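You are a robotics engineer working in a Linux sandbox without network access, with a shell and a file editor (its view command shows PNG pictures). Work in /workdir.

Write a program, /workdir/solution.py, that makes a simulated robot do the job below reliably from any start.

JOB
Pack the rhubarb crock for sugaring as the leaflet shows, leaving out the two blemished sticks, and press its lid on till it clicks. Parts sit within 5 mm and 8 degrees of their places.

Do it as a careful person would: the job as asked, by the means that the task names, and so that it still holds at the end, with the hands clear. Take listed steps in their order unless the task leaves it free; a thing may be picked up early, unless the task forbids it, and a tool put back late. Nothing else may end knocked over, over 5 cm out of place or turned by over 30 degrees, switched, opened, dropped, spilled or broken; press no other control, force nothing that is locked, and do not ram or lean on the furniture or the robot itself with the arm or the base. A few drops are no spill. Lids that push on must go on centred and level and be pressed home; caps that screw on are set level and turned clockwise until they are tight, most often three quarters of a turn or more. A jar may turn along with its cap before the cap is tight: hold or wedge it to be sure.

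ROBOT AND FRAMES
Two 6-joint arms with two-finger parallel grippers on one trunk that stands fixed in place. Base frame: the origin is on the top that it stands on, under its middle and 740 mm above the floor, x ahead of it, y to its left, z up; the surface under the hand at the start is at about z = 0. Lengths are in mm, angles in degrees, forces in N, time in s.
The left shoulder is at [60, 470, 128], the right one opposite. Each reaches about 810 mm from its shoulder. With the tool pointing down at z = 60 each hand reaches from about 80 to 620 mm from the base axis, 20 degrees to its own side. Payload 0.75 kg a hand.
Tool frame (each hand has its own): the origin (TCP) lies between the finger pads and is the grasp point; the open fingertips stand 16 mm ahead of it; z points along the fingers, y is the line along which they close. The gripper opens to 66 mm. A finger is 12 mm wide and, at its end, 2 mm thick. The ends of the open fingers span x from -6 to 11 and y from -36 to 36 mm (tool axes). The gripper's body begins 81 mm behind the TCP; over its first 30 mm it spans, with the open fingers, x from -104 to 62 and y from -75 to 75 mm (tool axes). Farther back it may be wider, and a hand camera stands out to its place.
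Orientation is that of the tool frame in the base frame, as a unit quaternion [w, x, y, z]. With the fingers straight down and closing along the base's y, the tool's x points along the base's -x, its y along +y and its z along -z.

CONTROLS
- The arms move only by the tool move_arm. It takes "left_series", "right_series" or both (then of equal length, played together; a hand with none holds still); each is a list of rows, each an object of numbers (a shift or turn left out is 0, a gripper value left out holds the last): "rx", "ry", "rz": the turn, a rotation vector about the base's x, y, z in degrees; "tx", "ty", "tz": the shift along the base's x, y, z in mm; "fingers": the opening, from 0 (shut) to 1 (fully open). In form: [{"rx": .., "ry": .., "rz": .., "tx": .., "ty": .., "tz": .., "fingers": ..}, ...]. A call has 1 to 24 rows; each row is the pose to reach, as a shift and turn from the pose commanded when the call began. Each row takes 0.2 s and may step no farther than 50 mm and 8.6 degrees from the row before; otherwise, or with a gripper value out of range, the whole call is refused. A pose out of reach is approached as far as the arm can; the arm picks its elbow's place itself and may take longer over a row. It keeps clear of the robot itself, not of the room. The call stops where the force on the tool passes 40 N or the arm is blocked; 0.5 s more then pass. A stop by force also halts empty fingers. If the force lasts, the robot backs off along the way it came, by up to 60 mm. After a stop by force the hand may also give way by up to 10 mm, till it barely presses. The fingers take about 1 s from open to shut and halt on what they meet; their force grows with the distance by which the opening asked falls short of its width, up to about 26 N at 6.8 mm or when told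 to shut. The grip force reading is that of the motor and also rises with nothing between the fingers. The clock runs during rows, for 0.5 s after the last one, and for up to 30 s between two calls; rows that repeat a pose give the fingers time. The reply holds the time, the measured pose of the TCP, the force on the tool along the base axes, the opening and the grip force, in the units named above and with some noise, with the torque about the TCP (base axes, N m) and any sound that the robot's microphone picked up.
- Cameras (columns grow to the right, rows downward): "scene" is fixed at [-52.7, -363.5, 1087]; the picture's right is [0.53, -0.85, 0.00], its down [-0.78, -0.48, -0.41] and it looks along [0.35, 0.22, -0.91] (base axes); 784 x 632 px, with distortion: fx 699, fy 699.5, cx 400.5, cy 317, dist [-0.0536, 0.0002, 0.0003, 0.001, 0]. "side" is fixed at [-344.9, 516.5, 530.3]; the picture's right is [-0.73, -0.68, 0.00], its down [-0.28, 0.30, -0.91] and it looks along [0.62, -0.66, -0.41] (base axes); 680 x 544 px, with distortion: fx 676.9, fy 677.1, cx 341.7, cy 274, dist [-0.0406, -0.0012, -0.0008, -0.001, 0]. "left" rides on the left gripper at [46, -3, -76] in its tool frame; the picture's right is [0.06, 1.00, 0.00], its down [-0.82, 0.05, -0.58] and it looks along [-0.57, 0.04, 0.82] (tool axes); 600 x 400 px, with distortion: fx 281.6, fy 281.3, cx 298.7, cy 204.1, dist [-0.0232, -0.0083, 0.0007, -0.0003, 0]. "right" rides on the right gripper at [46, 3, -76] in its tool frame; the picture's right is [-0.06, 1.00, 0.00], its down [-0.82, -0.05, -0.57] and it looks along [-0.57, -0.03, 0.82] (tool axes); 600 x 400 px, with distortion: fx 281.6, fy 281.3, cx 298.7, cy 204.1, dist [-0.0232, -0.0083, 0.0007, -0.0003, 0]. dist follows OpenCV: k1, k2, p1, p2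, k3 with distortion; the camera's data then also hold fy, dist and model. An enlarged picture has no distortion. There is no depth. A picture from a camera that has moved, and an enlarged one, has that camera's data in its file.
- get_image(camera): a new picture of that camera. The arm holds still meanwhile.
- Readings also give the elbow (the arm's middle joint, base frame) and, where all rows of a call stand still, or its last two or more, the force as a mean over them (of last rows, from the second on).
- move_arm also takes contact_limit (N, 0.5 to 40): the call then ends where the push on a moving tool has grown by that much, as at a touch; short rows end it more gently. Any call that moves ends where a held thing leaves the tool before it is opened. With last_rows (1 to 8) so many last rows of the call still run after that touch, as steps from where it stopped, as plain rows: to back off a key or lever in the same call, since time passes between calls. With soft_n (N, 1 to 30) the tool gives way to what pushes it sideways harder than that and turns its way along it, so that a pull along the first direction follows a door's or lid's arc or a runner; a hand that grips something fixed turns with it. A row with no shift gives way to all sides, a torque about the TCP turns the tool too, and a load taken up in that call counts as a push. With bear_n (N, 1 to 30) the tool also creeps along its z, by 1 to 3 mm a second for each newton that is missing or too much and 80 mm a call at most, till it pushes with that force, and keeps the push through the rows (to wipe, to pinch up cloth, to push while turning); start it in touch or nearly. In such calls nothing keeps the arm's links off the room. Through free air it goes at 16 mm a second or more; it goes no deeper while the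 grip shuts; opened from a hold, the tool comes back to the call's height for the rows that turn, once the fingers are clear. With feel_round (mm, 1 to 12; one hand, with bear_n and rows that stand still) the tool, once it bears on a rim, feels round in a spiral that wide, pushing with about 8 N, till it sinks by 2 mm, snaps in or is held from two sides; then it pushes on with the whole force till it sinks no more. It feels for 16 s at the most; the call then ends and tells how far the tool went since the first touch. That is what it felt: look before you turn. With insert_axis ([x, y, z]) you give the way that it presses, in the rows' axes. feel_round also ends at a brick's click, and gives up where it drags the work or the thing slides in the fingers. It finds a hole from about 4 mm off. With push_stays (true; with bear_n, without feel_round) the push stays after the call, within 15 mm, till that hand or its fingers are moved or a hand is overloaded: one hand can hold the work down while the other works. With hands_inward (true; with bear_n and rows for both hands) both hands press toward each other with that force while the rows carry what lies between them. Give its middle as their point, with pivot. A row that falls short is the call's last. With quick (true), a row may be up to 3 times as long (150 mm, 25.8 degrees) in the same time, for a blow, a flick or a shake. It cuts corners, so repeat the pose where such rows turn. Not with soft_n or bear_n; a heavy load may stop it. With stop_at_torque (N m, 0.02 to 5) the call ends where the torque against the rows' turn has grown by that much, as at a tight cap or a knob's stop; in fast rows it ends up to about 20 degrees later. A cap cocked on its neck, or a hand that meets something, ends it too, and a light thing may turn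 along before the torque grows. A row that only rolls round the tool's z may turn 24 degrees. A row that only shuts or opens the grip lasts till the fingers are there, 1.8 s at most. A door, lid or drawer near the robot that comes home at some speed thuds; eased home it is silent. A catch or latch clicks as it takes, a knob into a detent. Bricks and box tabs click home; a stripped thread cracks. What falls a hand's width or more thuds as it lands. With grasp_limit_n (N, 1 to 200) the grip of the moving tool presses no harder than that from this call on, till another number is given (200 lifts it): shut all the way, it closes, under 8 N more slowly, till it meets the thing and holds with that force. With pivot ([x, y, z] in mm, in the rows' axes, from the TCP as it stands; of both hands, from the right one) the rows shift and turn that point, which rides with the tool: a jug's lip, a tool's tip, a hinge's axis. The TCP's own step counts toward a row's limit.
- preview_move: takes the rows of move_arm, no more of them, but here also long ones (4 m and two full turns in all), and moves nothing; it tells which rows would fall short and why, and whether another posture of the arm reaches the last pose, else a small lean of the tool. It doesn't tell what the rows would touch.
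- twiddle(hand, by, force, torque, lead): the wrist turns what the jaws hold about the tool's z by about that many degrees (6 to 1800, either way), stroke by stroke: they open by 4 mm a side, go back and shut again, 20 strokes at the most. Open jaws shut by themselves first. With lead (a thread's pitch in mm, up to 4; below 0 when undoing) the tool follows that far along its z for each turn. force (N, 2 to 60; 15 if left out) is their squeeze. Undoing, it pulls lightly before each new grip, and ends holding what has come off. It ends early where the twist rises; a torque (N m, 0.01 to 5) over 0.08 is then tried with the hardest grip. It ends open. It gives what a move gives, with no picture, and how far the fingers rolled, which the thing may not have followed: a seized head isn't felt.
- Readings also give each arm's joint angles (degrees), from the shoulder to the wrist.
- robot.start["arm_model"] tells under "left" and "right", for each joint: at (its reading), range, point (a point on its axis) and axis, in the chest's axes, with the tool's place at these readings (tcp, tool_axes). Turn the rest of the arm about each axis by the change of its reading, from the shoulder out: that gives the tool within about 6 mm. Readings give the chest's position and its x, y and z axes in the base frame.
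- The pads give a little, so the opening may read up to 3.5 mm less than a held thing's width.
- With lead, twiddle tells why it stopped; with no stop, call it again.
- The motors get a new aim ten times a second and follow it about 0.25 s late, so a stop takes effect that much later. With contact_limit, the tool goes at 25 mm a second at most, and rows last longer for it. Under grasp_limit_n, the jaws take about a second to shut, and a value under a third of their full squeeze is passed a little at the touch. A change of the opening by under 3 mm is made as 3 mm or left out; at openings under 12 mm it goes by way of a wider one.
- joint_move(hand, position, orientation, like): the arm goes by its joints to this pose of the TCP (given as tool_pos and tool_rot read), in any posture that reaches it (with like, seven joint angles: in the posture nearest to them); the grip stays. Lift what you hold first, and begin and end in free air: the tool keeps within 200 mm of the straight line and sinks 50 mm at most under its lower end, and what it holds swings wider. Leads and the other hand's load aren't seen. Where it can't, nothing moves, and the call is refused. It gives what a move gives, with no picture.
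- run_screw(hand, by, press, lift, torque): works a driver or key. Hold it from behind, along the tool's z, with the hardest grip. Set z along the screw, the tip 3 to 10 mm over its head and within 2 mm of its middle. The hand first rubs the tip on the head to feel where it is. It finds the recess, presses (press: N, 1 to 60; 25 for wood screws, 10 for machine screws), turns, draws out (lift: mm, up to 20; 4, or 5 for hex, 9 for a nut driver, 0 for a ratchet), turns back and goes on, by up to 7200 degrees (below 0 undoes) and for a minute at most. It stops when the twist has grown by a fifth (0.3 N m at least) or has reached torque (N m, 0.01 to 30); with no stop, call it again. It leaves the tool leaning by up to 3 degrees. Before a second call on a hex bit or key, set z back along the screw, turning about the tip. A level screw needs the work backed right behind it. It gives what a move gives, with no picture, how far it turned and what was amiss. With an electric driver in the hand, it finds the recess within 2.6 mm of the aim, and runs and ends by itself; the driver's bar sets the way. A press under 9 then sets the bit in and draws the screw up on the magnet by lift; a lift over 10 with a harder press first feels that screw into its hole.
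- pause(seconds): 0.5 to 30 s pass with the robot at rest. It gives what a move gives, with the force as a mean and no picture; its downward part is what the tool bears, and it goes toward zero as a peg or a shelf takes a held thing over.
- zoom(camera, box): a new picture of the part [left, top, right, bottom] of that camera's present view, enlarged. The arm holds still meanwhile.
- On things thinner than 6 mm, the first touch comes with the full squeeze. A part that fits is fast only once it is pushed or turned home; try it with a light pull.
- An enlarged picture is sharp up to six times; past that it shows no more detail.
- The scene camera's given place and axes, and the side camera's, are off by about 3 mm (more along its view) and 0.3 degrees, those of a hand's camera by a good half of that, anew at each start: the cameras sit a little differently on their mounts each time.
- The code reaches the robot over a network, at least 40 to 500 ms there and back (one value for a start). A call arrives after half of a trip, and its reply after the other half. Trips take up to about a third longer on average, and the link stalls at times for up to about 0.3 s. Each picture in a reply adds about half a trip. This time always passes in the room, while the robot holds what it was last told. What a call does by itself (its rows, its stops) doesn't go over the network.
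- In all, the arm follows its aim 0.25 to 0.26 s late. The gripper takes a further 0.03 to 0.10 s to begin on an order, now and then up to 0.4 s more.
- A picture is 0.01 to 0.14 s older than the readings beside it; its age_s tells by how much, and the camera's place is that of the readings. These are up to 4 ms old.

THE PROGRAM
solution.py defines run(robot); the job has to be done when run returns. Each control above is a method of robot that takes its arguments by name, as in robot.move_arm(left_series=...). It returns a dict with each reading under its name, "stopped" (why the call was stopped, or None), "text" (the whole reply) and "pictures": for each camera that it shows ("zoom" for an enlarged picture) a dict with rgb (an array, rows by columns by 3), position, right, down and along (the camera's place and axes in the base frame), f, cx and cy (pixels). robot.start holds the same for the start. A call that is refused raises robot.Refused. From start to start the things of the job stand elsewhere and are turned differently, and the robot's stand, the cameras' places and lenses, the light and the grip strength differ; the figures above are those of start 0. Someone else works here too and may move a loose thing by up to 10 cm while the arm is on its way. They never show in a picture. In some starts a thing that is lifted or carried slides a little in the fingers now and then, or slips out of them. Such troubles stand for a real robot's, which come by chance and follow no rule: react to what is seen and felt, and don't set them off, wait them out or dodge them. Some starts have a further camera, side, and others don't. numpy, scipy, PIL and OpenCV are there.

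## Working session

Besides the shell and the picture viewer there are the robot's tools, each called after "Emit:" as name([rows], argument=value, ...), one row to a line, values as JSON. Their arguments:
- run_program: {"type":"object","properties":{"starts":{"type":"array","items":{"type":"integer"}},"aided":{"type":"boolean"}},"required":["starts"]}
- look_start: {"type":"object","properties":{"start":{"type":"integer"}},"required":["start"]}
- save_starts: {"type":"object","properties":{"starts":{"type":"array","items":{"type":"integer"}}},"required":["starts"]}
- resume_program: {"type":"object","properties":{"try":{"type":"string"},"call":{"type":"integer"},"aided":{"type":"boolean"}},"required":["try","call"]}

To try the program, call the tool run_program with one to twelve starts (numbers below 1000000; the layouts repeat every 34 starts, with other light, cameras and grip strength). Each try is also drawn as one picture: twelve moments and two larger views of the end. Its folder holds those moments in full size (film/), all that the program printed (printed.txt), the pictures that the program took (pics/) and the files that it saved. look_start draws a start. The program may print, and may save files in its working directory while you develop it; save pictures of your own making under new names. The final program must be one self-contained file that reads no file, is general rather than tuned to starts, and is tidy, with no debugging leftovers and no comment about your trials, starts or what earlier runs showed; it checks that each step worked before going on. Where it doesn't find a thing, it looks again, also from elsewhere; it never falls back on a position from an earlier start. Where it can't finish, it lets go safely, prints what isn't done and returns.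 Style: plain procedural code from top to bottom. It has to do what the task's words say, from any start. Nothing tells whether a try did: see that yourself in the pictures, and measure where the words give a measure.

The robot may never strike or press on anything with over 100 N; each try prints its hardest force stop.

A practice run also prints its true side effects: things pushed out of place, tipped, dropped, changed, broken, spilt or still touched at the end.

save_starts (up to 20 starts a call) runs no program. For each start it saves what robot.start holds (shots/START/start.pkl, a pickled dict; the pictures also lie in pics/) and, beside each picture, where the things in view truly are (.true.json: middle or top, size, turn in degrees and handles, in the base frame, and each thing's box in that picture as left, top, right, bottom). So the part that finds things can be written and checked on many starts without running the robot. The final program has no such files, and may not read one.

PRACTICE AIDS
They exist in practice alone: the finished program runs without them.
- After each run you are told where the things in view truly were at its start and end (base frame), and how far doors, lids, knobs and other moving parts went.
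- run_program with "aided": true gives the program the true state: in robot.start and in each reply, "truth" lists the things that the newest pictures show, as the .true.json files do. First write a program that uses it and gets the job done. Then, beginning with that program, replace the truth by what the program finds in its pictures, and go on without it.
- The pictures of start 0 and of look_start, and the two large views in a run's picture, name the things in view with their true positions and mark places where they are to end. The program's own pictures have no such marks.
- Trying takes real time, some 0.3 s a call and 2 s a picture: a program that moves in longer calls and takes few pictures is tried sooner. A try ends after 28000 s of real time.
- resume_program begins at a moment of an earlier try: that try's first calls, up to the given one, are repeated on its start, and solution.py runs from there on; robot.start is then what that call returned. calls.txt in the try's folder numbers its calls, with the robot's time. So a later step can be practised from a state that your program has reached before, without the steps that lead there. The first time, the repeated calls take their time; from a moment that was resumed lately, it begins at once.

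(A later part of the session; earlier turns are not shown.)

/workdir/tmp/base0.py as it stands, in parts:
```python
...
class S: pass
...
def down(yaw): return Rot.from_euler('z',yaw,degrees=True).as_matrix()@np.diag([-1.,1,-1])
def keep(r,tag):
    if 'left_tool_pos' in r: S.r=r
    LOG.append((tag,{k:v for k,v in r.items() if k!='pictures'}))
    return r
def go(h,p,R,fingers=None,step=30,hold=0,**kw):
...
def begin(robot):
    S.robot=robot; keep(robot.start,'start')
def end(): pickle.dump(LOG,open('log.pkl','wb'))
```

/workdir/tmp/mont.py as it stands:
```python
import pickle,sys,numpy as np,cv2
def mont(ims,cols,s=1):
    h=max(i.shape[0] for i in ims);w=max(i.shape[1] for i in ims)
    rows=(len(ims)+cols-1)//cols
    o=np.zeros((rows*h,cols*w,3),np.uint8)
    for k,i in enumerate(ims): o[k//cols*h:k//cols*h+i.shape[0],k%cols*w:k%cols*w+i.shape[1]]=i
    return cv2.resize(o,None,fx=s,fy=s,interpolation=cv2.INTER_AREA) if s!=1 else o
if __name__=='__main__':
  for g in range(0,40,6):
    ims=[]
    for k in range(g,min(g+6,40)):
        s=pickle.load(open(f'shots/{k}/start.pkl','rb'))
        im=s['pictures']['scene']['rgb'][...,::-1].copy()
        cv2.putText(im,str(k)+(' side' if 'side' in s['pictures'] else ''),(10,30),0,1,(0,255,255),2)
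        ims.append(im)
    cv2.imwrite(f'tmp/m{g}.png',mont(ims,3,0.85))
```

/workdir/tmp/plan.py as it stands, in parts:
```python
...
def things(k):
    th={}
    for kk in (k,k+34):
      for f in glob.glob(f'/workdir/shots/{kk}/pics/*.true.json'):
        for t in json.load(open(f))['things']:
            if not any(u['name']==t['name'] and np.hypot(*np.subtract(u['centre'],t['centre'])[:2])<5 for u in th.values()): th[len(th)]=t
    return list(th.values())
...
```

View /workdir/tmp/a.png

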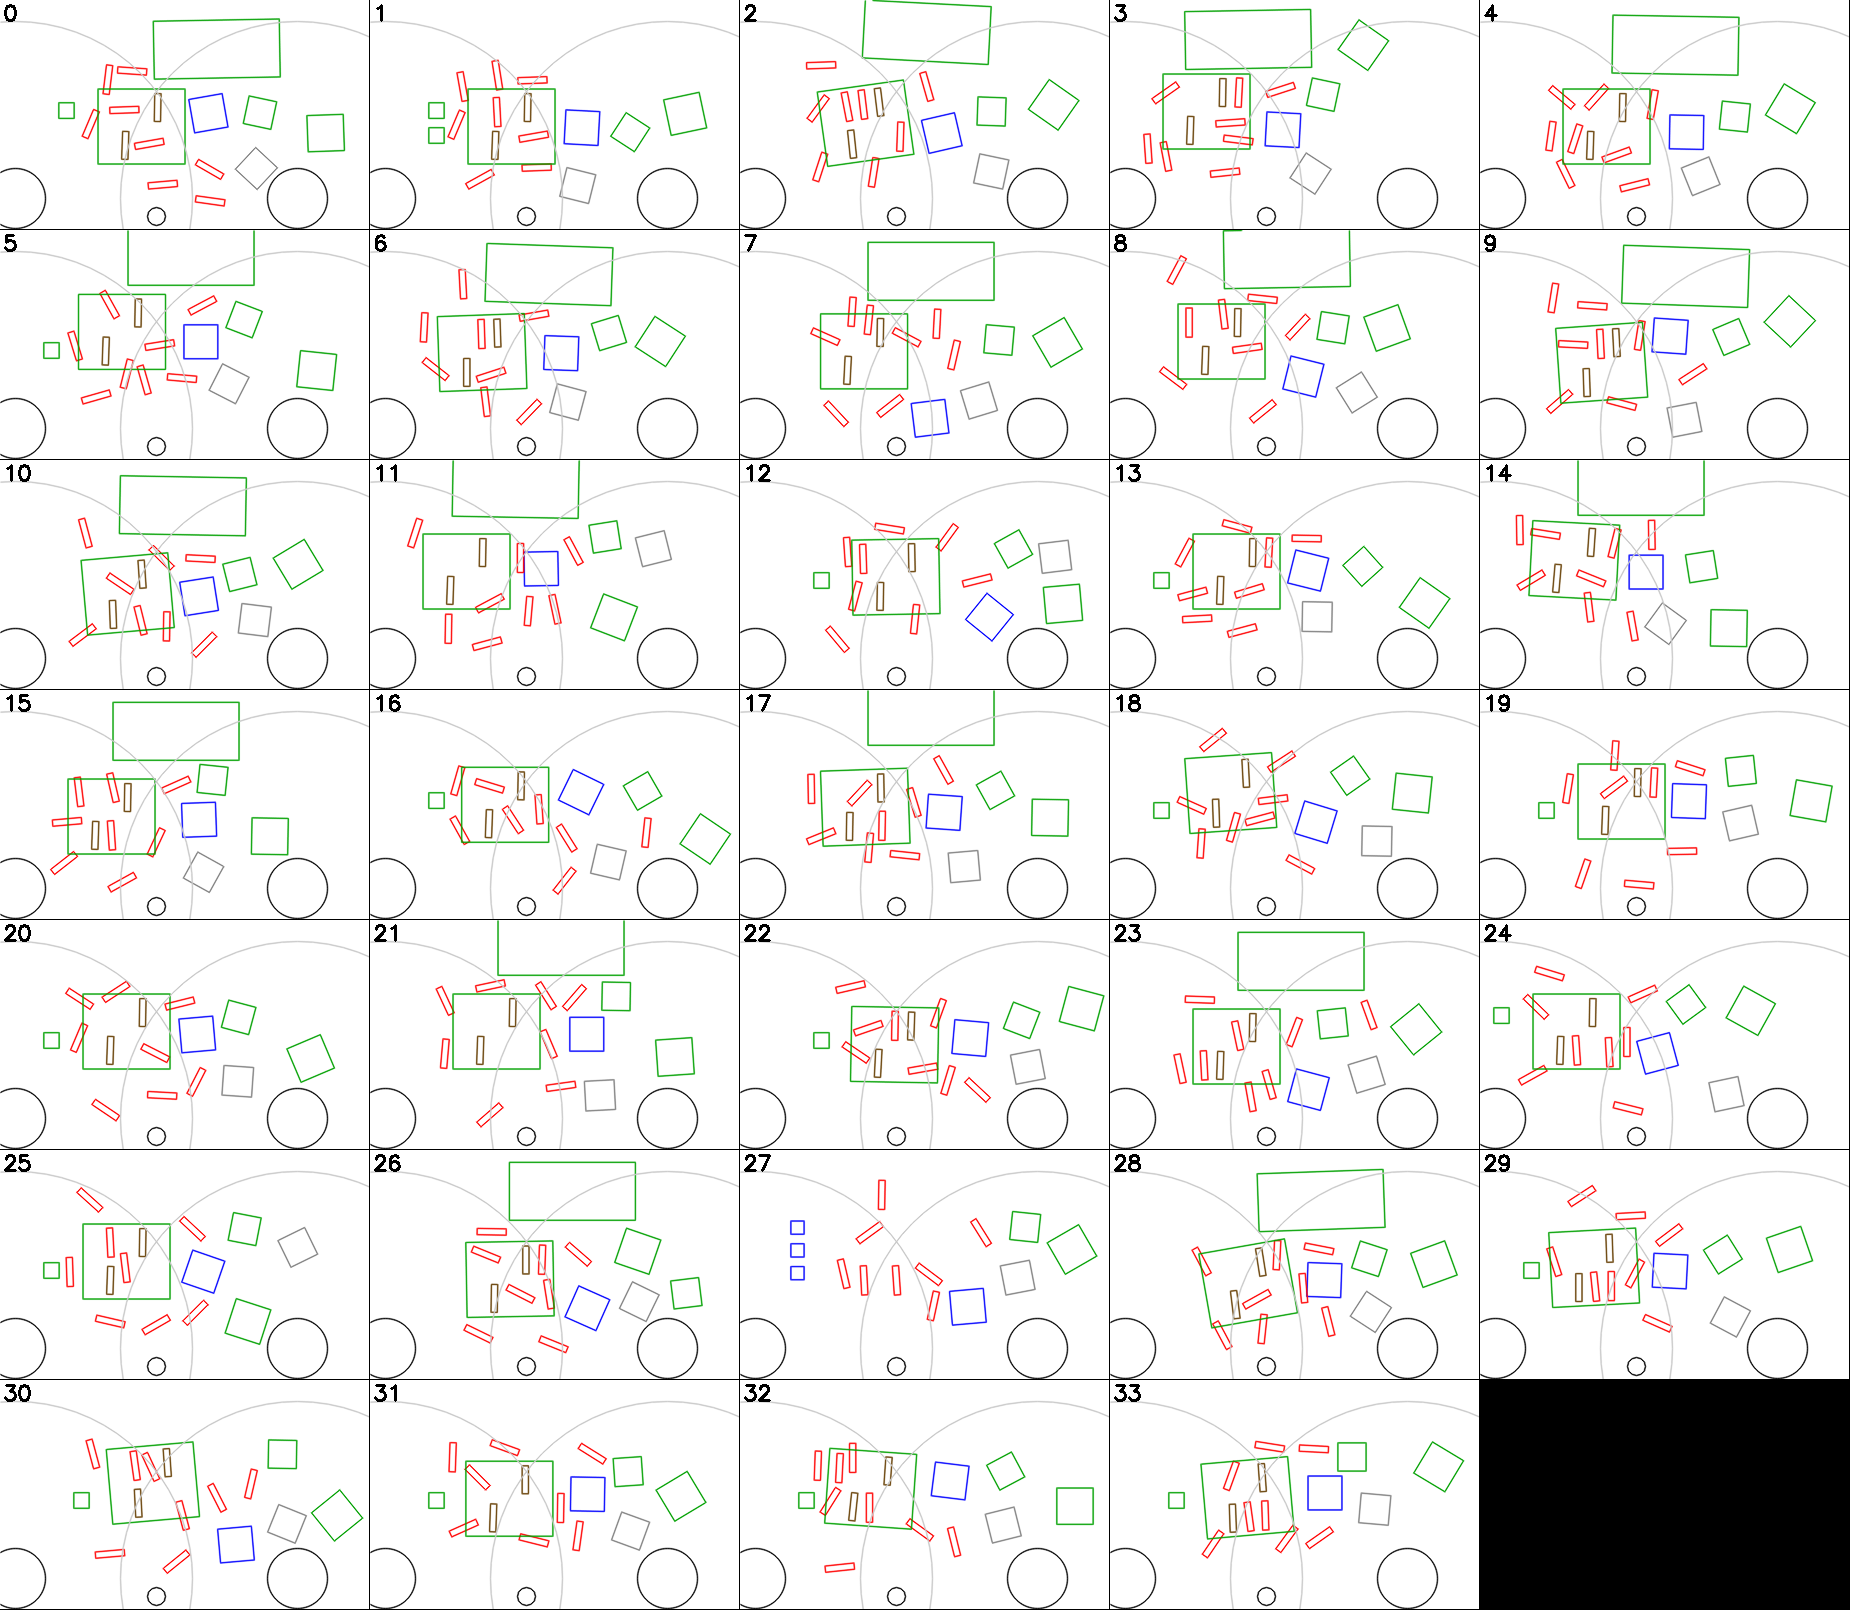

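View /workdir/tmp/b.png

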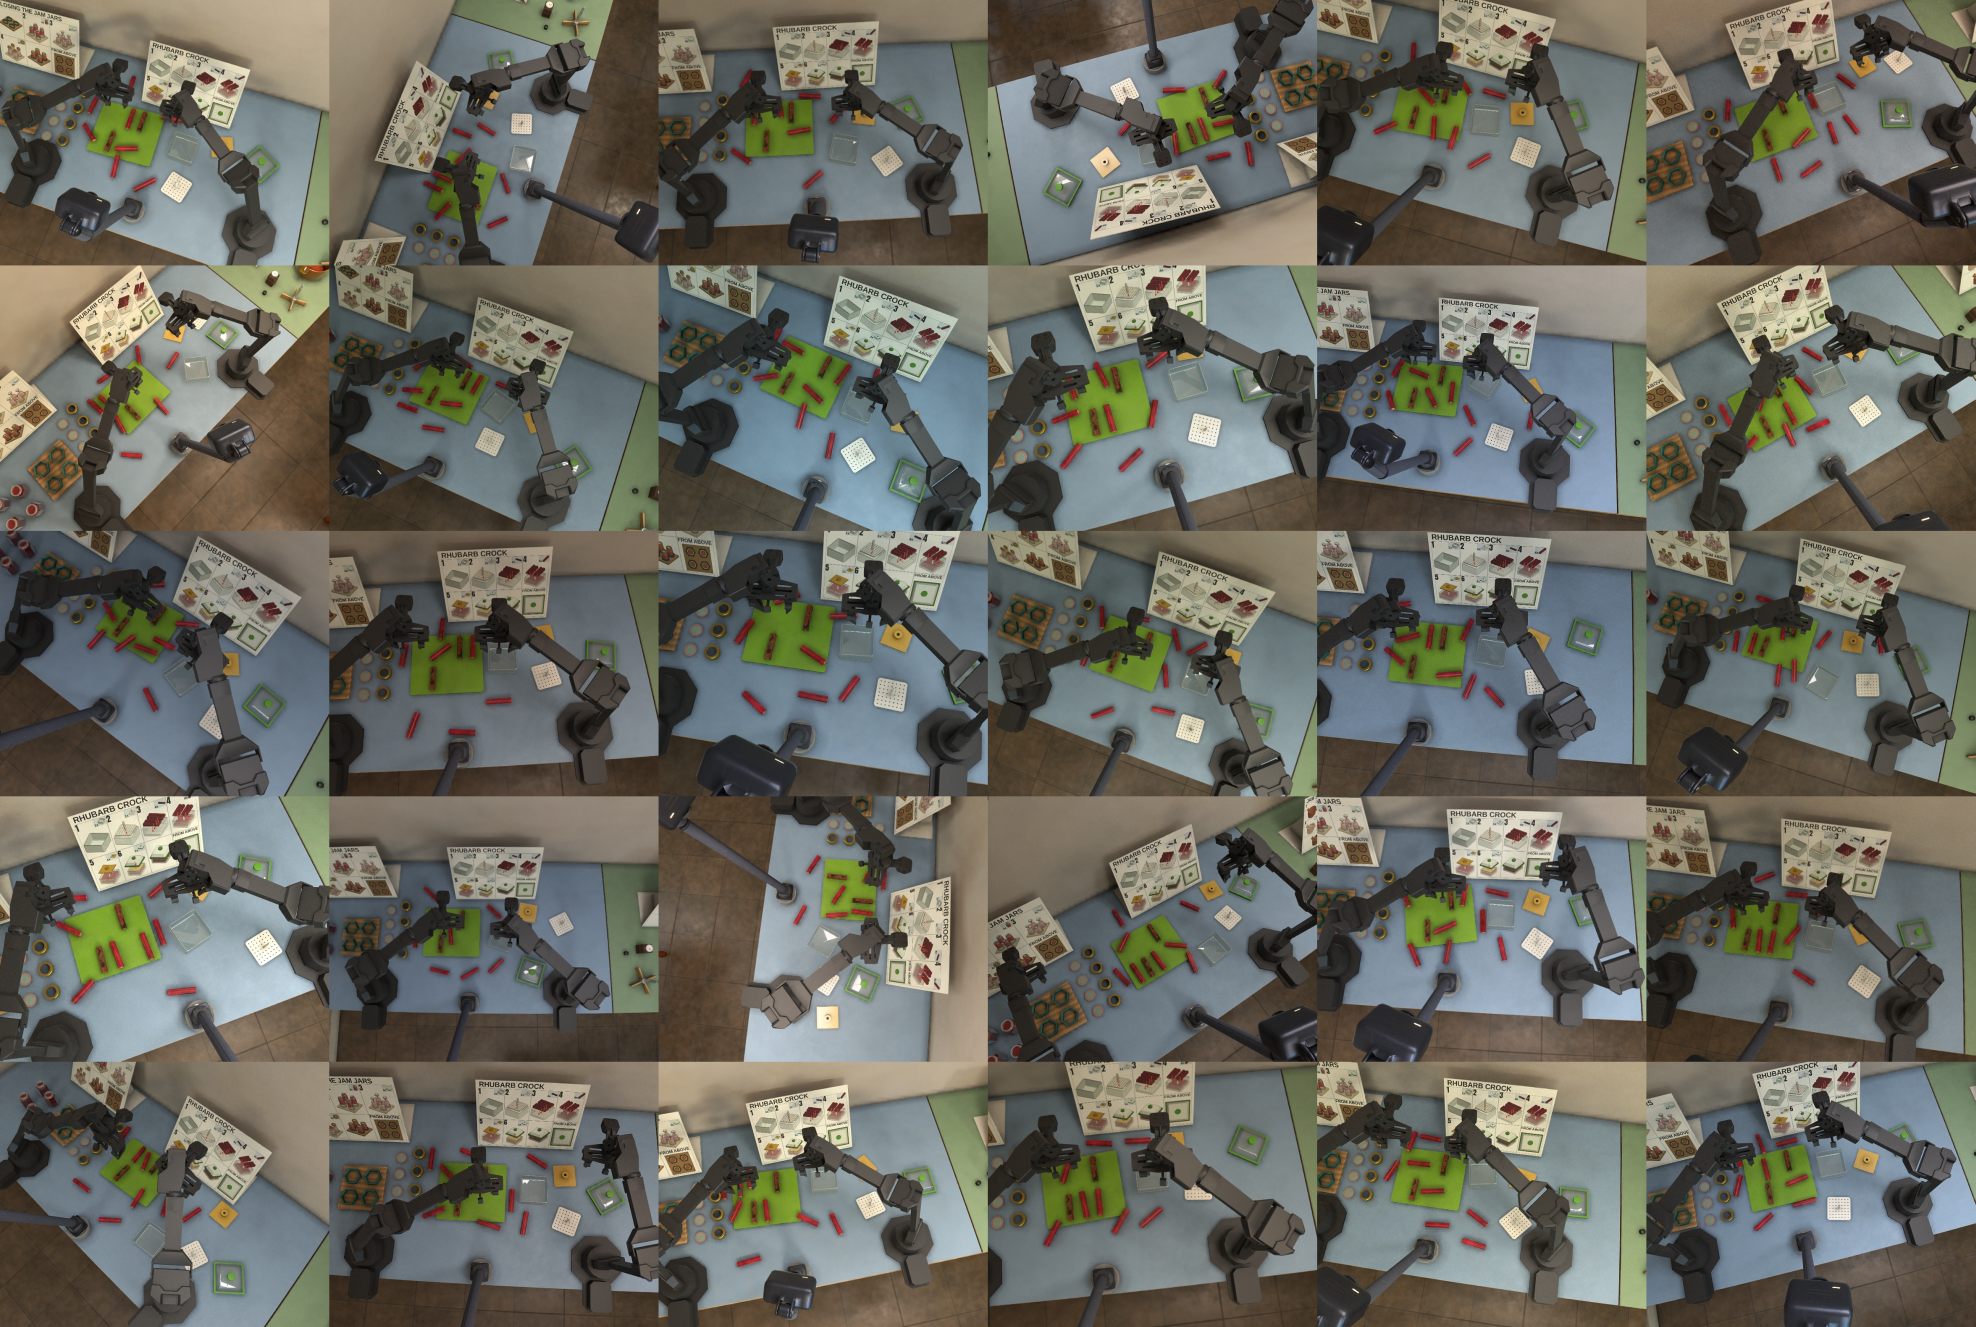

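```bash
cd /workdir; sed -i 's/^    print(h,.go.,/    if 0: print(h,"go",/' tmp/base0.py; cat tmp/base0.py - > solution.py <<'E'
def step(d,hold=0,rv=(0,0,0),n=1):
    rows=[dict(zip(['tx','ty','tz','rx','ry','rz'],[float(x)*min(1,(i+1)/n) for x in np.r_[d,rv]])) for i in range(n+hold)]
    keep(S.robot.move_arm(right_series=rows),('step',tuple(d),tuple(rv)))
def run(robot):
    begin(robot)
    go('left',[300,400,300],down(0))
    go('right',[300,-150,180],down(0))
    for i in range(3): keep(robot.pause(seconds=.5),('pause',))
    rad=np.array([.6,.8,0]); tan=np.array([-.8,.6,0]); z=np.array([0,0,1.])
    for ax in (rad,tan,z):
        for s in [2]*7+[-2]*10+[2]*3: step(ax*s)
        keep(robot.pause(seconds=1),('pause',))
    for i in range(7):
        step(-z*10); keep(robot.pause(seconds=.5),('pause',))
    step(z*70,n=4)
    for i in range(3): keep(robot.pause(seconds=.5),('pause',))
    step(tan*70,n=4)
    for i in range(3): keep(robot.pause(seconds=.5),('pause',))
    step(z*0,rv=(0,0,30),n=4)
    for i in range(3): keep(robot.pause(seconds=.5),('pause',))
    end()
E
```

```text
(no output)
```

Emit:
run_program(starts=[2])

```text
start 2: the program ran to its end; ended at 121 s after 94 calls; force stops 0; side effects: none; picture: runs/006_start2/film.png
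truly, at the start (base frame, mm): glass crock middle [278.0, -151.0, 28.0], turned -77.0 degrees; drain grid middle [150.0, -316.0, 35.0], turned 78.0 degrees; sound rhubarb stick middle [165.0, 254.0, 14.0], turned 162.0 degrees; sound rhubarb stick middle [266.0, -13.0, 17.0], turned -2.0 degrees; sound rhubarb stick middle [147.0, 76.0, 13.0], turned 171.0 degrees; sound rhubarb stick middle [504.0, 251.0, 9.0], turned -88.0 degrees; sound rhubarb stick middle [360.0, 261.0, 16.0], turned -36.0 degrees; sound rhubarb stick middle [366.0, 165.0, 17.0], turned 11.0 degrees; sound rhubarb stick middle [373.0, 112.0, 17.0], turned 7.0 degrees; sound rhubarb stick middle [433.0, -101.0, 9.0], turned 16.0 degrees; crock weight middle [350.0, -317.0, 11.0], turned -92.0 degrees; crock lid middle [372.0, -524.0, 29.0], turned -35.0 degrees; blemished rhubarb stick middle [381.0, 58.0, 17.0], turned 7.0 degrees; rhubarb board middle [311.0, 103.0, 4.0], turned -82.0 degrees; blemished rhubarb stick middle [241.0, 148.0, 17.0], turned 6.0 degrees; rhubarb crock leaflet middle [614.0, -101.0, 133.0], turned -93.0 degrees
truly, at the end (base frame, mm): glass crock middle [278.0, -151.0, 28.0], turned -77.0 degrees; drain grid middle [150.0, -316.0, 35.0], turned 78.0 degrees; sound rhubarb stick middle [165.0, 254.0, 14.0], turned 162.0 degrees; sound rhubarb stick middle [266.0, -13.0, 17.0], turned -2.0 degrees; sound rhubarb stick middle [147.0, 76.0, 13.0], turned 171.0 degrees; sound rhubarb stick middle [504.0, 251.0, 9.0], turned -88.0 degrees; sound rhubarb stick middle [360.0, 261.0, 16.0], turned -36.0 degrees; sound rhubarb stick middle [366.0, 165.0, 17.0], turned 11.0 degrees; sound rhubarb stick middle [373.0, 112.0, 17.0], turned 7.0 degrees; sound rhubarb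 stick middle [433.0, -101.0, 9.0], turned 16.0 degrees; crock weight middle [350.0, -317.0, 11.0], turned -92.0 degrees; crock lid middle [372.0, -524.0, 29.0], turned -35.0 degrees; blemished rhubarb stick middle [381.0, 58.0, 17.0], turned 7.0 degrees; rhubarb board middle [311.0, 103.0, 4.0], turned -82.0 degrees; screw band middle [320.0, 350.0, 10.0], turned -90.0 degrees; glass jar lid middle [311.0, 430.0, 8.0], turned -90.0 degrees
```

```bash
cd /workdir; python3 - <<'E'
import pickle,glob,numpy as np
from scipy.spatial.transform import Rotation as Rot
np.set_printoptions(precision=1,suppress=True,linewidth=180)
L=pickle.load(open(sorted(glob.glob('runs/*/log.pkl'))[-1],'rb'))
B=np.array([[.6,.8,0],[-.8,.6,0],[0,0,1]])
c=np.array([300,-150,180.])
for tag,r in L[2:]:
    if tag[0]=='step': c=c+tag[1]
    q=r['right_tool_rot'];R=Rot.from_quat([q[1],q[2],q[3],q[0]]).as_matrix()
    f=lambda v:' '.join(f'{x:.1f}' for x in v)
    print(f"{r['time_s']:.1f}",tag[0][0],f(B@(c-[300,-150,180])),'| e',f(B@(r['right_tool_pos']-c)),'| r',f(B@Rot.from_matrix(R@np.diag([-1,1,-1])).as_rotvec(degrees=True)),'| F',' '.join(f'{x:.0f}' for x in B@r['right_force']))
E
```

```text
4.7 g 0.0 0.0 0.0 | e 0.6 0.7 -1.6 | r -0.3 1.1 0.1 | F 12 -0 2
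6.2 p 0.0 0.0 0.0 | e 0.4 0.6 -1.7 | r -0.3 1.1 0.1 | F 12 -0 2
7.6 p 0.0 0.0 0.0 | e 0.3 0.6 -1.6 | r -0.3 1.1 0.1 | F 10 -1 1
9.1 p 0.0 0.0 0.0 | e 0.2 0.6 -1.5 | r -0.3 1.0 0.1 | F 10 -1 2
10.2 s 2.0 0.0 0.0 | e -1.9 0.6 -1.4 | r -0.3 1.0 0.1 | F 4 -0 -1
11.4 s 4.0 0.0 0.0 | e -2.7 0.4 0.0 | r -0.1 0.8 0.1 | F -5 -0 -4
12.5 s 6.0 0.0 0.0 | e -3.9 0.5 1.3 | r -0.3 0.5 0.1 | F -6 0 -2
13.7 s 8.0 0.0 0.0 | e -3.8 0.2 2.3 | r -0.3 0.2 0.1 | F -9 -0 -3
14.8 s 10.0 0.0 0.0 | e -3.1 0.3 2.5 | r -0.3 0.2 0.1 | F -10 -0 -4
16.0 s 12.0 0.0 0.0 | e -3.4 0.6 2.5 | r -0.3 0.2 0.1 | F -8 -0 -4
17.1 s 14.0 0.0 0.0 | e -3.2 0.5 2.5 | r -0.3 0.2 0.1 | F -8 1 -3
18.3 s 12.0 0.0 0.0 | e -1.1 0.4 2.5 | r -0.3 0.2 0.1 | F 2 -0 3
19.4 s 10.0 0.0 0.0 | e 0.2 0.4 1.3 | r -0.3 0.4 0.1 | F 5 -1 3
20.6 s 8.0 0.0 0.0 | e 0.3 0.2 -0.8 | r -0.3 0.8 0.1 | F 8 0 2
21.8 s 6.0 0.0 0.0 | e -0.4 0.4 -4.0 | r -0.3 0.9 0.1 | F 12 -1 1
22.9 s 4.0 0.0 0.0 | e 0.3 0.5 -4.0 | r -0.3 0.9 0.1 | F 11 -0 1
24.1 s 2.0 0.0 0.0 | e -0.2 0.5 -3.5 | r -0.2 0.8 0.1 | F 12 -0 1
25.2 s 0.0 0.0 0.0 | e -0.6 0.5 -3.8 | r -0.3 0.9 0.1 | F 11 0 1
26.4 s -2.0 -0.0 0.0 | e 0.2 0.4 -3.4 | r -0.3 0.9 0.1 | F 12 0 1
27.5 s -4.0 -0.0 0.0 | e -0.1 0.4 -3.5 | r -0.3 0.9 0.1 | F 12 0 2
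28.7 s -6.0 -0.0 0.0 | e -0.3 0.5 -2.8 | r -0.2 0.8 0.1 | F 11 1 2
29.8 s -4.0 -0.0 0.0 | e -2.4 0.5 -2.7 | r -0.2 0.8 0.1 | F -1 0 -3
31.0 s -2.0 -0.0 0.0 | e -3.0 0.5 -0.7 | r -0.2 0.4 0.1 | F -6 1 -3
32.1 s 0.0 0.0 0.0 | e -2.7 0.3 2.0 | r -0.3 -0.0 0.1 | F -8 0 -3
34.1 p 0.0 0.0 0.0 | e -2.5 0.4 2.1 | r -0.3 -0.1 0.1 | F -8 -1 -2
35.2 s -0.0 2.0 0.0 | e -2.5 -0.8 2.3 | r -0.3 -0.1 0.0 | F -7 -0 -2
36.4 s -0.0 4.0 0.0 | e -2.3 -1.2 2.5 | r -0.3 -0.1 0.1 | F -2 -0 0
37.5 s -0.0 6.0 0.0 | e -2.2 -1.6 2.6 | r -0.3 -0.1 0.0 | F -3 -1 0
38.7 s -0.0 8.0 0.0 | e -2.4 -0.5 2.5 | r -0.3 -0.1 0.1 | F -4 -0 -1
39.9 s -0.0 10.0 0.0 | e -2.1 -0.9 2.4 | r -0.3 -0.1 0.1 | F -5 -1 -2
41.0 s -0.0 12.0 0.0 | e -2.2 -0.4 2.5 | r -0.3 -0.1 0.1 | F -2 0 -1
42.2 s -0.0 14.0 0.0 | e -2.1 -0.7 2.5 | r -0.3 -0.1 0.1 | F -5 -0 -2
43.3 s -0.0 12.0 0.0 | e -2.1 1.3 2.6 | r -0.3 -0.1 0.1 | F -3 -0 1
44.5 s -0.0 10.0 0.0 | e -2.3 2.0 2.3 | r -0.3 -0.1 0.1 | F -1 0 1
45.6 s -0.0 8.0 0.0 | e -2.0 1.9 2.5 | r -0.3 -0.1 0.1 | F -2 0 0
46.8 s -0.0 6.0 0.0 | e -2.0 0.9 2.4 | r -0.3 -0.1 0.1 | F -1 -1 -1
48.0 s -0.0 4.0 0.0 | e -2.1 1.1 2.5 | r -0.3 -0.1 0.1 | F -3 -0 -0
49.1 s -0.0 2.0 0.0 | e -2.1 0.6 2.2 | r -0.3 -0.1 0.1 | F -5 1 -2
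50.3 s 0.0 0.0 0.0 | e -2.1 1.4 2.4 | r -0.3 -0.1 0.1 | F -4 1 0
51.4 s 0.0 -2.0 0.0 | e -1.9 1.2 2.5 | r -0.3 -0.1 0.1 | F -4 1 0
52.6 s 0.0 -4.0 0.0 | e -1.9 0.9 2.4 | r -0.3 -0.1 0.1 | F -4 2 0
53.7 s 0.0 -6.0 0.0 | e -1.9 0.9 2.2 | r -0.3 -0.1 0.1 | F -3 1 -1
54.9 s 0.0 -4.0 0.0 | e -1.9 -1.5 2.2 | r -0.3 -0.1 0.1 | F -3 -0 -0
56.0 s 0.0 -2.0 0.0 | e -1.7 -1.7 2.3 | r -0.3 -0.1 0.0 | F -5 -0 -2
57.2 s 0.0 0.0 0.0 | e -1.6 -1.4 2.2 | r -0.3 -0.1 0.1 | F -5 -0 -2
59.1 p 0.0 0.0 0.0 | e -1.5 -1.4 2.2 | r -0.3 -0.1 0.0 | F -1 -0 1
60.3 s 0.0 0.0 2.0 | e -1.7 -1.2 0.2 | r -0.3 0.0 0.0 | F -4 -0 -2
61.5 s 0.0 0.0 4.0 | e -2.2 -1.2 -0.2 | r -0.4 0.3 0.0 | F -6 -0 -4
62.6 s 0.0 0.0 6.0 | e -1.8 -1.0 0.0 | r -0.2 0.1 0.0 | F -7 -0 -4
63.8 s 0.0 0.0 8.0 | e -2.1 -1.1 0.1 | r -0.3 0.2 0.0 | F -7 0 -4
64.9 s 0.0 0.0 10.0 | e -2.4 -1.1 -1.3 | r -0.3 0.4 0.0 | F -5 0 -4
66.1 s 0.0 0.0 12.0 | e -1.7 -0.8 -0.5 | r -0.3 0.2 0.0 | F -6 -0 -4
67.2 s 0.0 0.0 14.0 | e -2.0 -0.7 -1.3 | r -0.3 0.4 0.0 | F -6 -0 -4
68.4 s 0.0 0.0 12.0 | e -1.7 -0.8 1.0 | r -0.3 0.2 0.0 | F -1 -1 -0
69.5 s 0.0 0.0 10.0 | e -0.9 -0.9 3.0 | r -0.4 0.1 0.0 | F -0 -0 0
70.7 s 0.0 0.0 8.0 | e -0.3 -0.8 3.9 | r -0.3 -0.1 0.0 | F 4 -0 2
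71.8 s 0.0 0.0 6.0 | e -0.6 -1.0 3.4 | r -0.3 -0.1 0.0 | F 3 -0 3
73.0 s 0.0 0.0 4.0 | e -0.5 -0.7 3.9 | r -0.3 -0.1 0.0 | F 3 -0 4
74.2 s 0.0 0.0 2.0 | e -0.8 -0.8 3.4 | r -0.3 -0.1 0.0 | F 4 -0 4
75.3 s 0.0 0.0 0.0 | e -0.8 -0.8 4.3 | r -0.3 -0.2 0.1 | F 3 -1 4
76.5 s 0.0 0.0 -2.0 | e -0.7 -0.6 4.8 | r -0.4 -0.3 0.1 | F 2 0 4
77.6 s 0.0 0.0 -4.0 | e -0.8 -0.2 3.9 | r -0.4 -0.3 0.0 | F 2 1 3
78.8 s 0.0 0.0 -6.0 | e -0.8 -0.3 4.3 | r -0.3 -0.4 0.0 | F 1 -0 3
79.9 s 0.0 0.0 -4.0 | e -1.2 -0.3 2.1 | r -0.4 -0.3 0.0 | F -0 0 0
81.1 s 0.0 0.0 -2.0 | e -2.5 -0.3 0.2 | r -0.3 0.2 0.0 | F -5 -0 -3
82.2 s 0.0 0.0 0.0 | e -3.2 -0.2 -1.2 | r -0.3 0.4 0.0 | F -4 -1 -4
84.2 p 0.0 0.0 0.0 | e -2.9 -0.1 -0.9 | r -0.3 0.4 0.0 | F -4 -1 -3
85.3 s 0.0 0.0 -10.0 | e -1.0 0.5 4.9 | r -0.3 -0.2 0.0 | F 1 1 2
86.8 p 0.0 0.0 -10.0 | e -1.4 0.6 4.3 | r -0.2 -0.3 0.0 | F 2 -0 2
87.9 s 0.0 0.0 -20.0 | e -1.3 0.5 6.0 | r -0.2 -0.5 0.0 | F 1 -1 4
89.4 p 0.0 0.0 -20.0 | e -1.6 0.6 5.6 | r -0.2 -0.5 0.1 | F 0 -0 3
90.5 s 0.0 0.0 -30.0 | e -1.3 0.5 6.2 | r -0.3 -0.5 0.1 | F 0 -1 4
92.0 p 0.0 0.0 -30.0 | e -1.6 0.5 5.4 | r -0.2 -0.5 0.1 | F -0 0 4
93.1 s 0.0 0.0 -40.0 | e -1.1 0.7 6.2 | r -0.3 -0.5 0.1 | F 0 1 3
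94.6 p 0.0 0.0 -40.0 | e -1.2 0.6 5.2 | r -0.2 -0.5 0.1 | F -0 0 3
95.7 s 0.0 0.0 -50.0 | e -1.6 0.5 5.7 | r -0.2 -0.5 0.1 | F 0 -0 4
97.2 p 0.0 0.0 -50.0 | e -1.6 0.5 4.5 | r -0.2 -0.5 0.1 | F -1 0 3
98.3 s 0.0 0.0 -60.0 | e -1.0 0.5 6.1 | r -0.2 -0.5 0.1 | F 1 0 3
99.8 p 0.0 0.0 -60.0 | e -1.3 0.4 5.7 | r -0.2 -0.5 0.1 | F 0 0 3
100.9 s 0.0 0.0 -70.0 | e -2.0 0.7 6.6 | r -0.2 -0.5 0.1 | F -1 -0 4
102.4 p 0.0 0.0 -70.0 | e -2.1 0.5 5.5 | r -0.2 -0.5 0.1 | F -1 -1 5
104.1 s 0.0 0.0 0.0 | e -2.6 0.4 -5.8 | r -0.3 1.2 0.0 | F 2 1 -4
105.6 p 0.0 0.0 0.0 | e -2.5 0.9 -5.0 | r -0.4 1.1 0.0 | F 2 -1 -3
107.0 p 0.0 0.0 0.0 | e -2.4 0.8 -4.6 | r -0.3 1.1 0.0 | F 3 -0 -4
108.5 p 0.0 0.0 0.0 | e -2.3 0.5 -4.2 | r -0.3 1.1 0.0 | F 2 0 -4
110.2 s 0.0 70.0 0.0 | e -2.4 1.1 2.6 | r -0.3 -0.1 0.2 | F -9 -2 -3
111.7 p 0.0 70.0 0.0 | e -2.1 1.0 2.8 | r -0.3 -0.1 0.2 | F -8 -2 -3
113.1 p 0.0 70.0 0.0 | e -2.1 1.1 2.9 | r -0.3 -0.1 0.2 | F -8 -1 -2
114.5 p 0.0 70.0 0.0 | e -1.9 1.1 2.9 | r -0.3 -0.1 0.2 | F -6 -1 -3
116.3 s 0.0 70.0 0.0 | e -1.1 0.6 2.9 | r -0.1 -0.2 29.7 | F -3 -0 -1
117.7 p 0.0 70.0 0.0 | e -1.3 0.3 2.8 | r -0.2 -0.1 29.8 | F -3 -1 -0
119.2 p 0.0 70.0 0.0 | e -1.3 0.3 2.8 | r -0.2 -0.1 29.8 | F -4 -1 -1
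120.6 p 0.0 70.0 0.0 | e -1.2 0.3 2.8 | r -0.2 -0.1 29.8 | F -3 -1 -1
```

```bash
cd /workdir; cat > tmp/col.py <<'E'
import pickle,numpy as np,cv2,sys
sys.path.insert(0,'tmp')
from plan import things
from mont import mont
np.set_printoptions(precision=2,suppress=True,linewidth=200)
def proj(c,P):
    q=(np.atleast_2d(P)-c['position'])@np.c_[c['right'],c['down'],c['along']]
    K=np.array([[c['f'],0,c['cx']],[0,c['fy'],c['cy']],[0,0,1]])
    return cv2.projectPoints(q,np.zeros(3),np.zeros(3),K,np.array(c['dist'],float))[0][:,0]
if __name__=='__main__':
  acc={}
  for k in range(40):
    s=pickle.load(open(f'shots/{k}/start.pkl','rb'))
    for cn in ('scene','left','right'):
      c=s['pictures'][cn]; im=c['rgb'].astype(float)
      bl=(im[...,2]>im[...,0]*1.1)&(im[...,2]>60)
      if bl.sum()>1000: acc.setdefault('table',[]).append(np.median(im[bl],0))
      for t in things(k%34):
        off={'sound':(0,0,6),'blemi':(0,0,6),'drain':(32,32,-29),'crock w':(30,30,-7),'crock l':(0,0,29),'rhubarb b':(125,110,4)}
        for n,o in off.items():
          if t['name'].startswith(n):
            a=np.radians(t['yaw']); P=np.array(t['centre'])+[o[0]*np.cos(a)-o[1]*np.sin(a),o[0]*np.sin(a)+o[1]*np.cos(a),o[2]]
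            if (P-c['position'])@c['along']<50: continue
            u=np.round(proj(c,P)[0]).astype(int)
            if 3<u[0]<im.shape[1]-3 and 3<u[1]<im.shape[0]-3:
                v=np.median(im[u[1]-1:u[1]+2,u[0]-1:u[0]+2].reshape(-1,3),0)
                if v.max()>75 or np.ptp(v)>20: acc.setdefault(n,[]).append(v)
  for n,v in acc.items():
    v=np.array(v); f=np.c_[v,np.log((v[:,0]+5)/(v[:,1]+5)),np.log((v[:,2]+5)/(v[:,1]+5))]
    print(n,len(v)); print(np.percentile(f,[3,15,50,85,97],axis=0).T[[0,1,3,4]])
  ims=[]
  for k,cn in ((0,'side'),(2,'side'),(3,'scene'),(7,'scene')):
    c=pickle.load(open(f'shots/{k}/start.pkl','rb'))['pictures'][cn]; im=c['rgb'][...,::-1].copy()
    ln=lambda a,b,col=(0,0,255):cv2.polylines(im,[np.round(proj(c,np.linspace(a,b,20))).astype(np.int32)],False,col,1)
    ln([0,0,0.],[0,0,300]); ln([0,0,0.],[100,0,0],(0,255,0)); ln([0,0,0.],[-100,0,0],(255,0,0)); ln([0,0,0.],[-100,0,600],(255,255,0))
    for t in things(k):
        if 'leaflet' in t['name']:
            a=np.radians(t['yaw']+90);R=np.array([[np.cos(a),-np.sin(a),0],[np.sin(a),np.cos(a),0],[0,0,1]]);c0=np.r_[t['centre'][:2],0]
            for y in (-210,210): ln(c0+R@[-96,y,0],c0+R@[-96+134,y,265])
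            ln(c0+R@[-96,-210,0],c0+R@[-96,210,0])
    ims.append(im)
  cv2.imwrite('tmp/a.png',mont(ims,2))
E
python3 tmp/col.py
```

```text
table 115
[[ 90.    98.3  113.   132.   145.16]
 [101.84 112.   129.   148.   165.74]
 [ -0.18  -0.14  -0.11  -0.09  -0.07]
 [  0.01   0.02   0.05   0.11   0.13]]
drain 56
[[101.5  173.75 214.   245.75 255.  ]
 [ 95.55 167.5  205.5  235.25 255.  ]
 [ -0.11   0.     0.05   0.08   0.11]
 [ -0.17  -0.14  -0.1   -0.04   0.06]]
sound 537
[[ 74.    90.   120.   156.6  185.92]
 [ 22.08  28.    40.    90.6  132.  ]
 [ -0.24  -0.02   1.13   1.3    1.38]
 [ -1.15  -0.14   0.02   0.1    0.16]]
crock w 71
[[ 78.   105.5  177.   215.5  252.7 ]
 [ 74.2  113.   141.   172.5  223.7 ]
 [ -0.09   0.01   0.21   0.26   0.29]
 [ -0.85  -0.8   -0.66  -0.06   0.06]]
crock l 51
[[ 77.    84.    99.   118.5  148.5 ]
 [ 73.   108.   140.   170.5  207.5 ]
 [ -0.45  -0.42  -0.38  -0.07   0.05]
 [ -1.14  -1.07  -0.91  -0.1    0.04]]
blemi 154
[[ 44.59  72.    92.5  112.15 140.  ]
 [ 29.    38.    55.   106.05 152.64]
 [ -0.29  -0.19   0.41   0.79   0.89]
 [ -1.21  -1.03  -0.57  -0.27  -0.16]]
rhubarb b 79
[[ 61.34  77.7   96.   127.3  155.94]
 [ 34.04  65.1  115.   149.   175.32]
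 [ -0.32  -0.27  -0.23   0.     1.36]
 [ -1.3   -1.25  -1.11  -0.22   0.08]]
```

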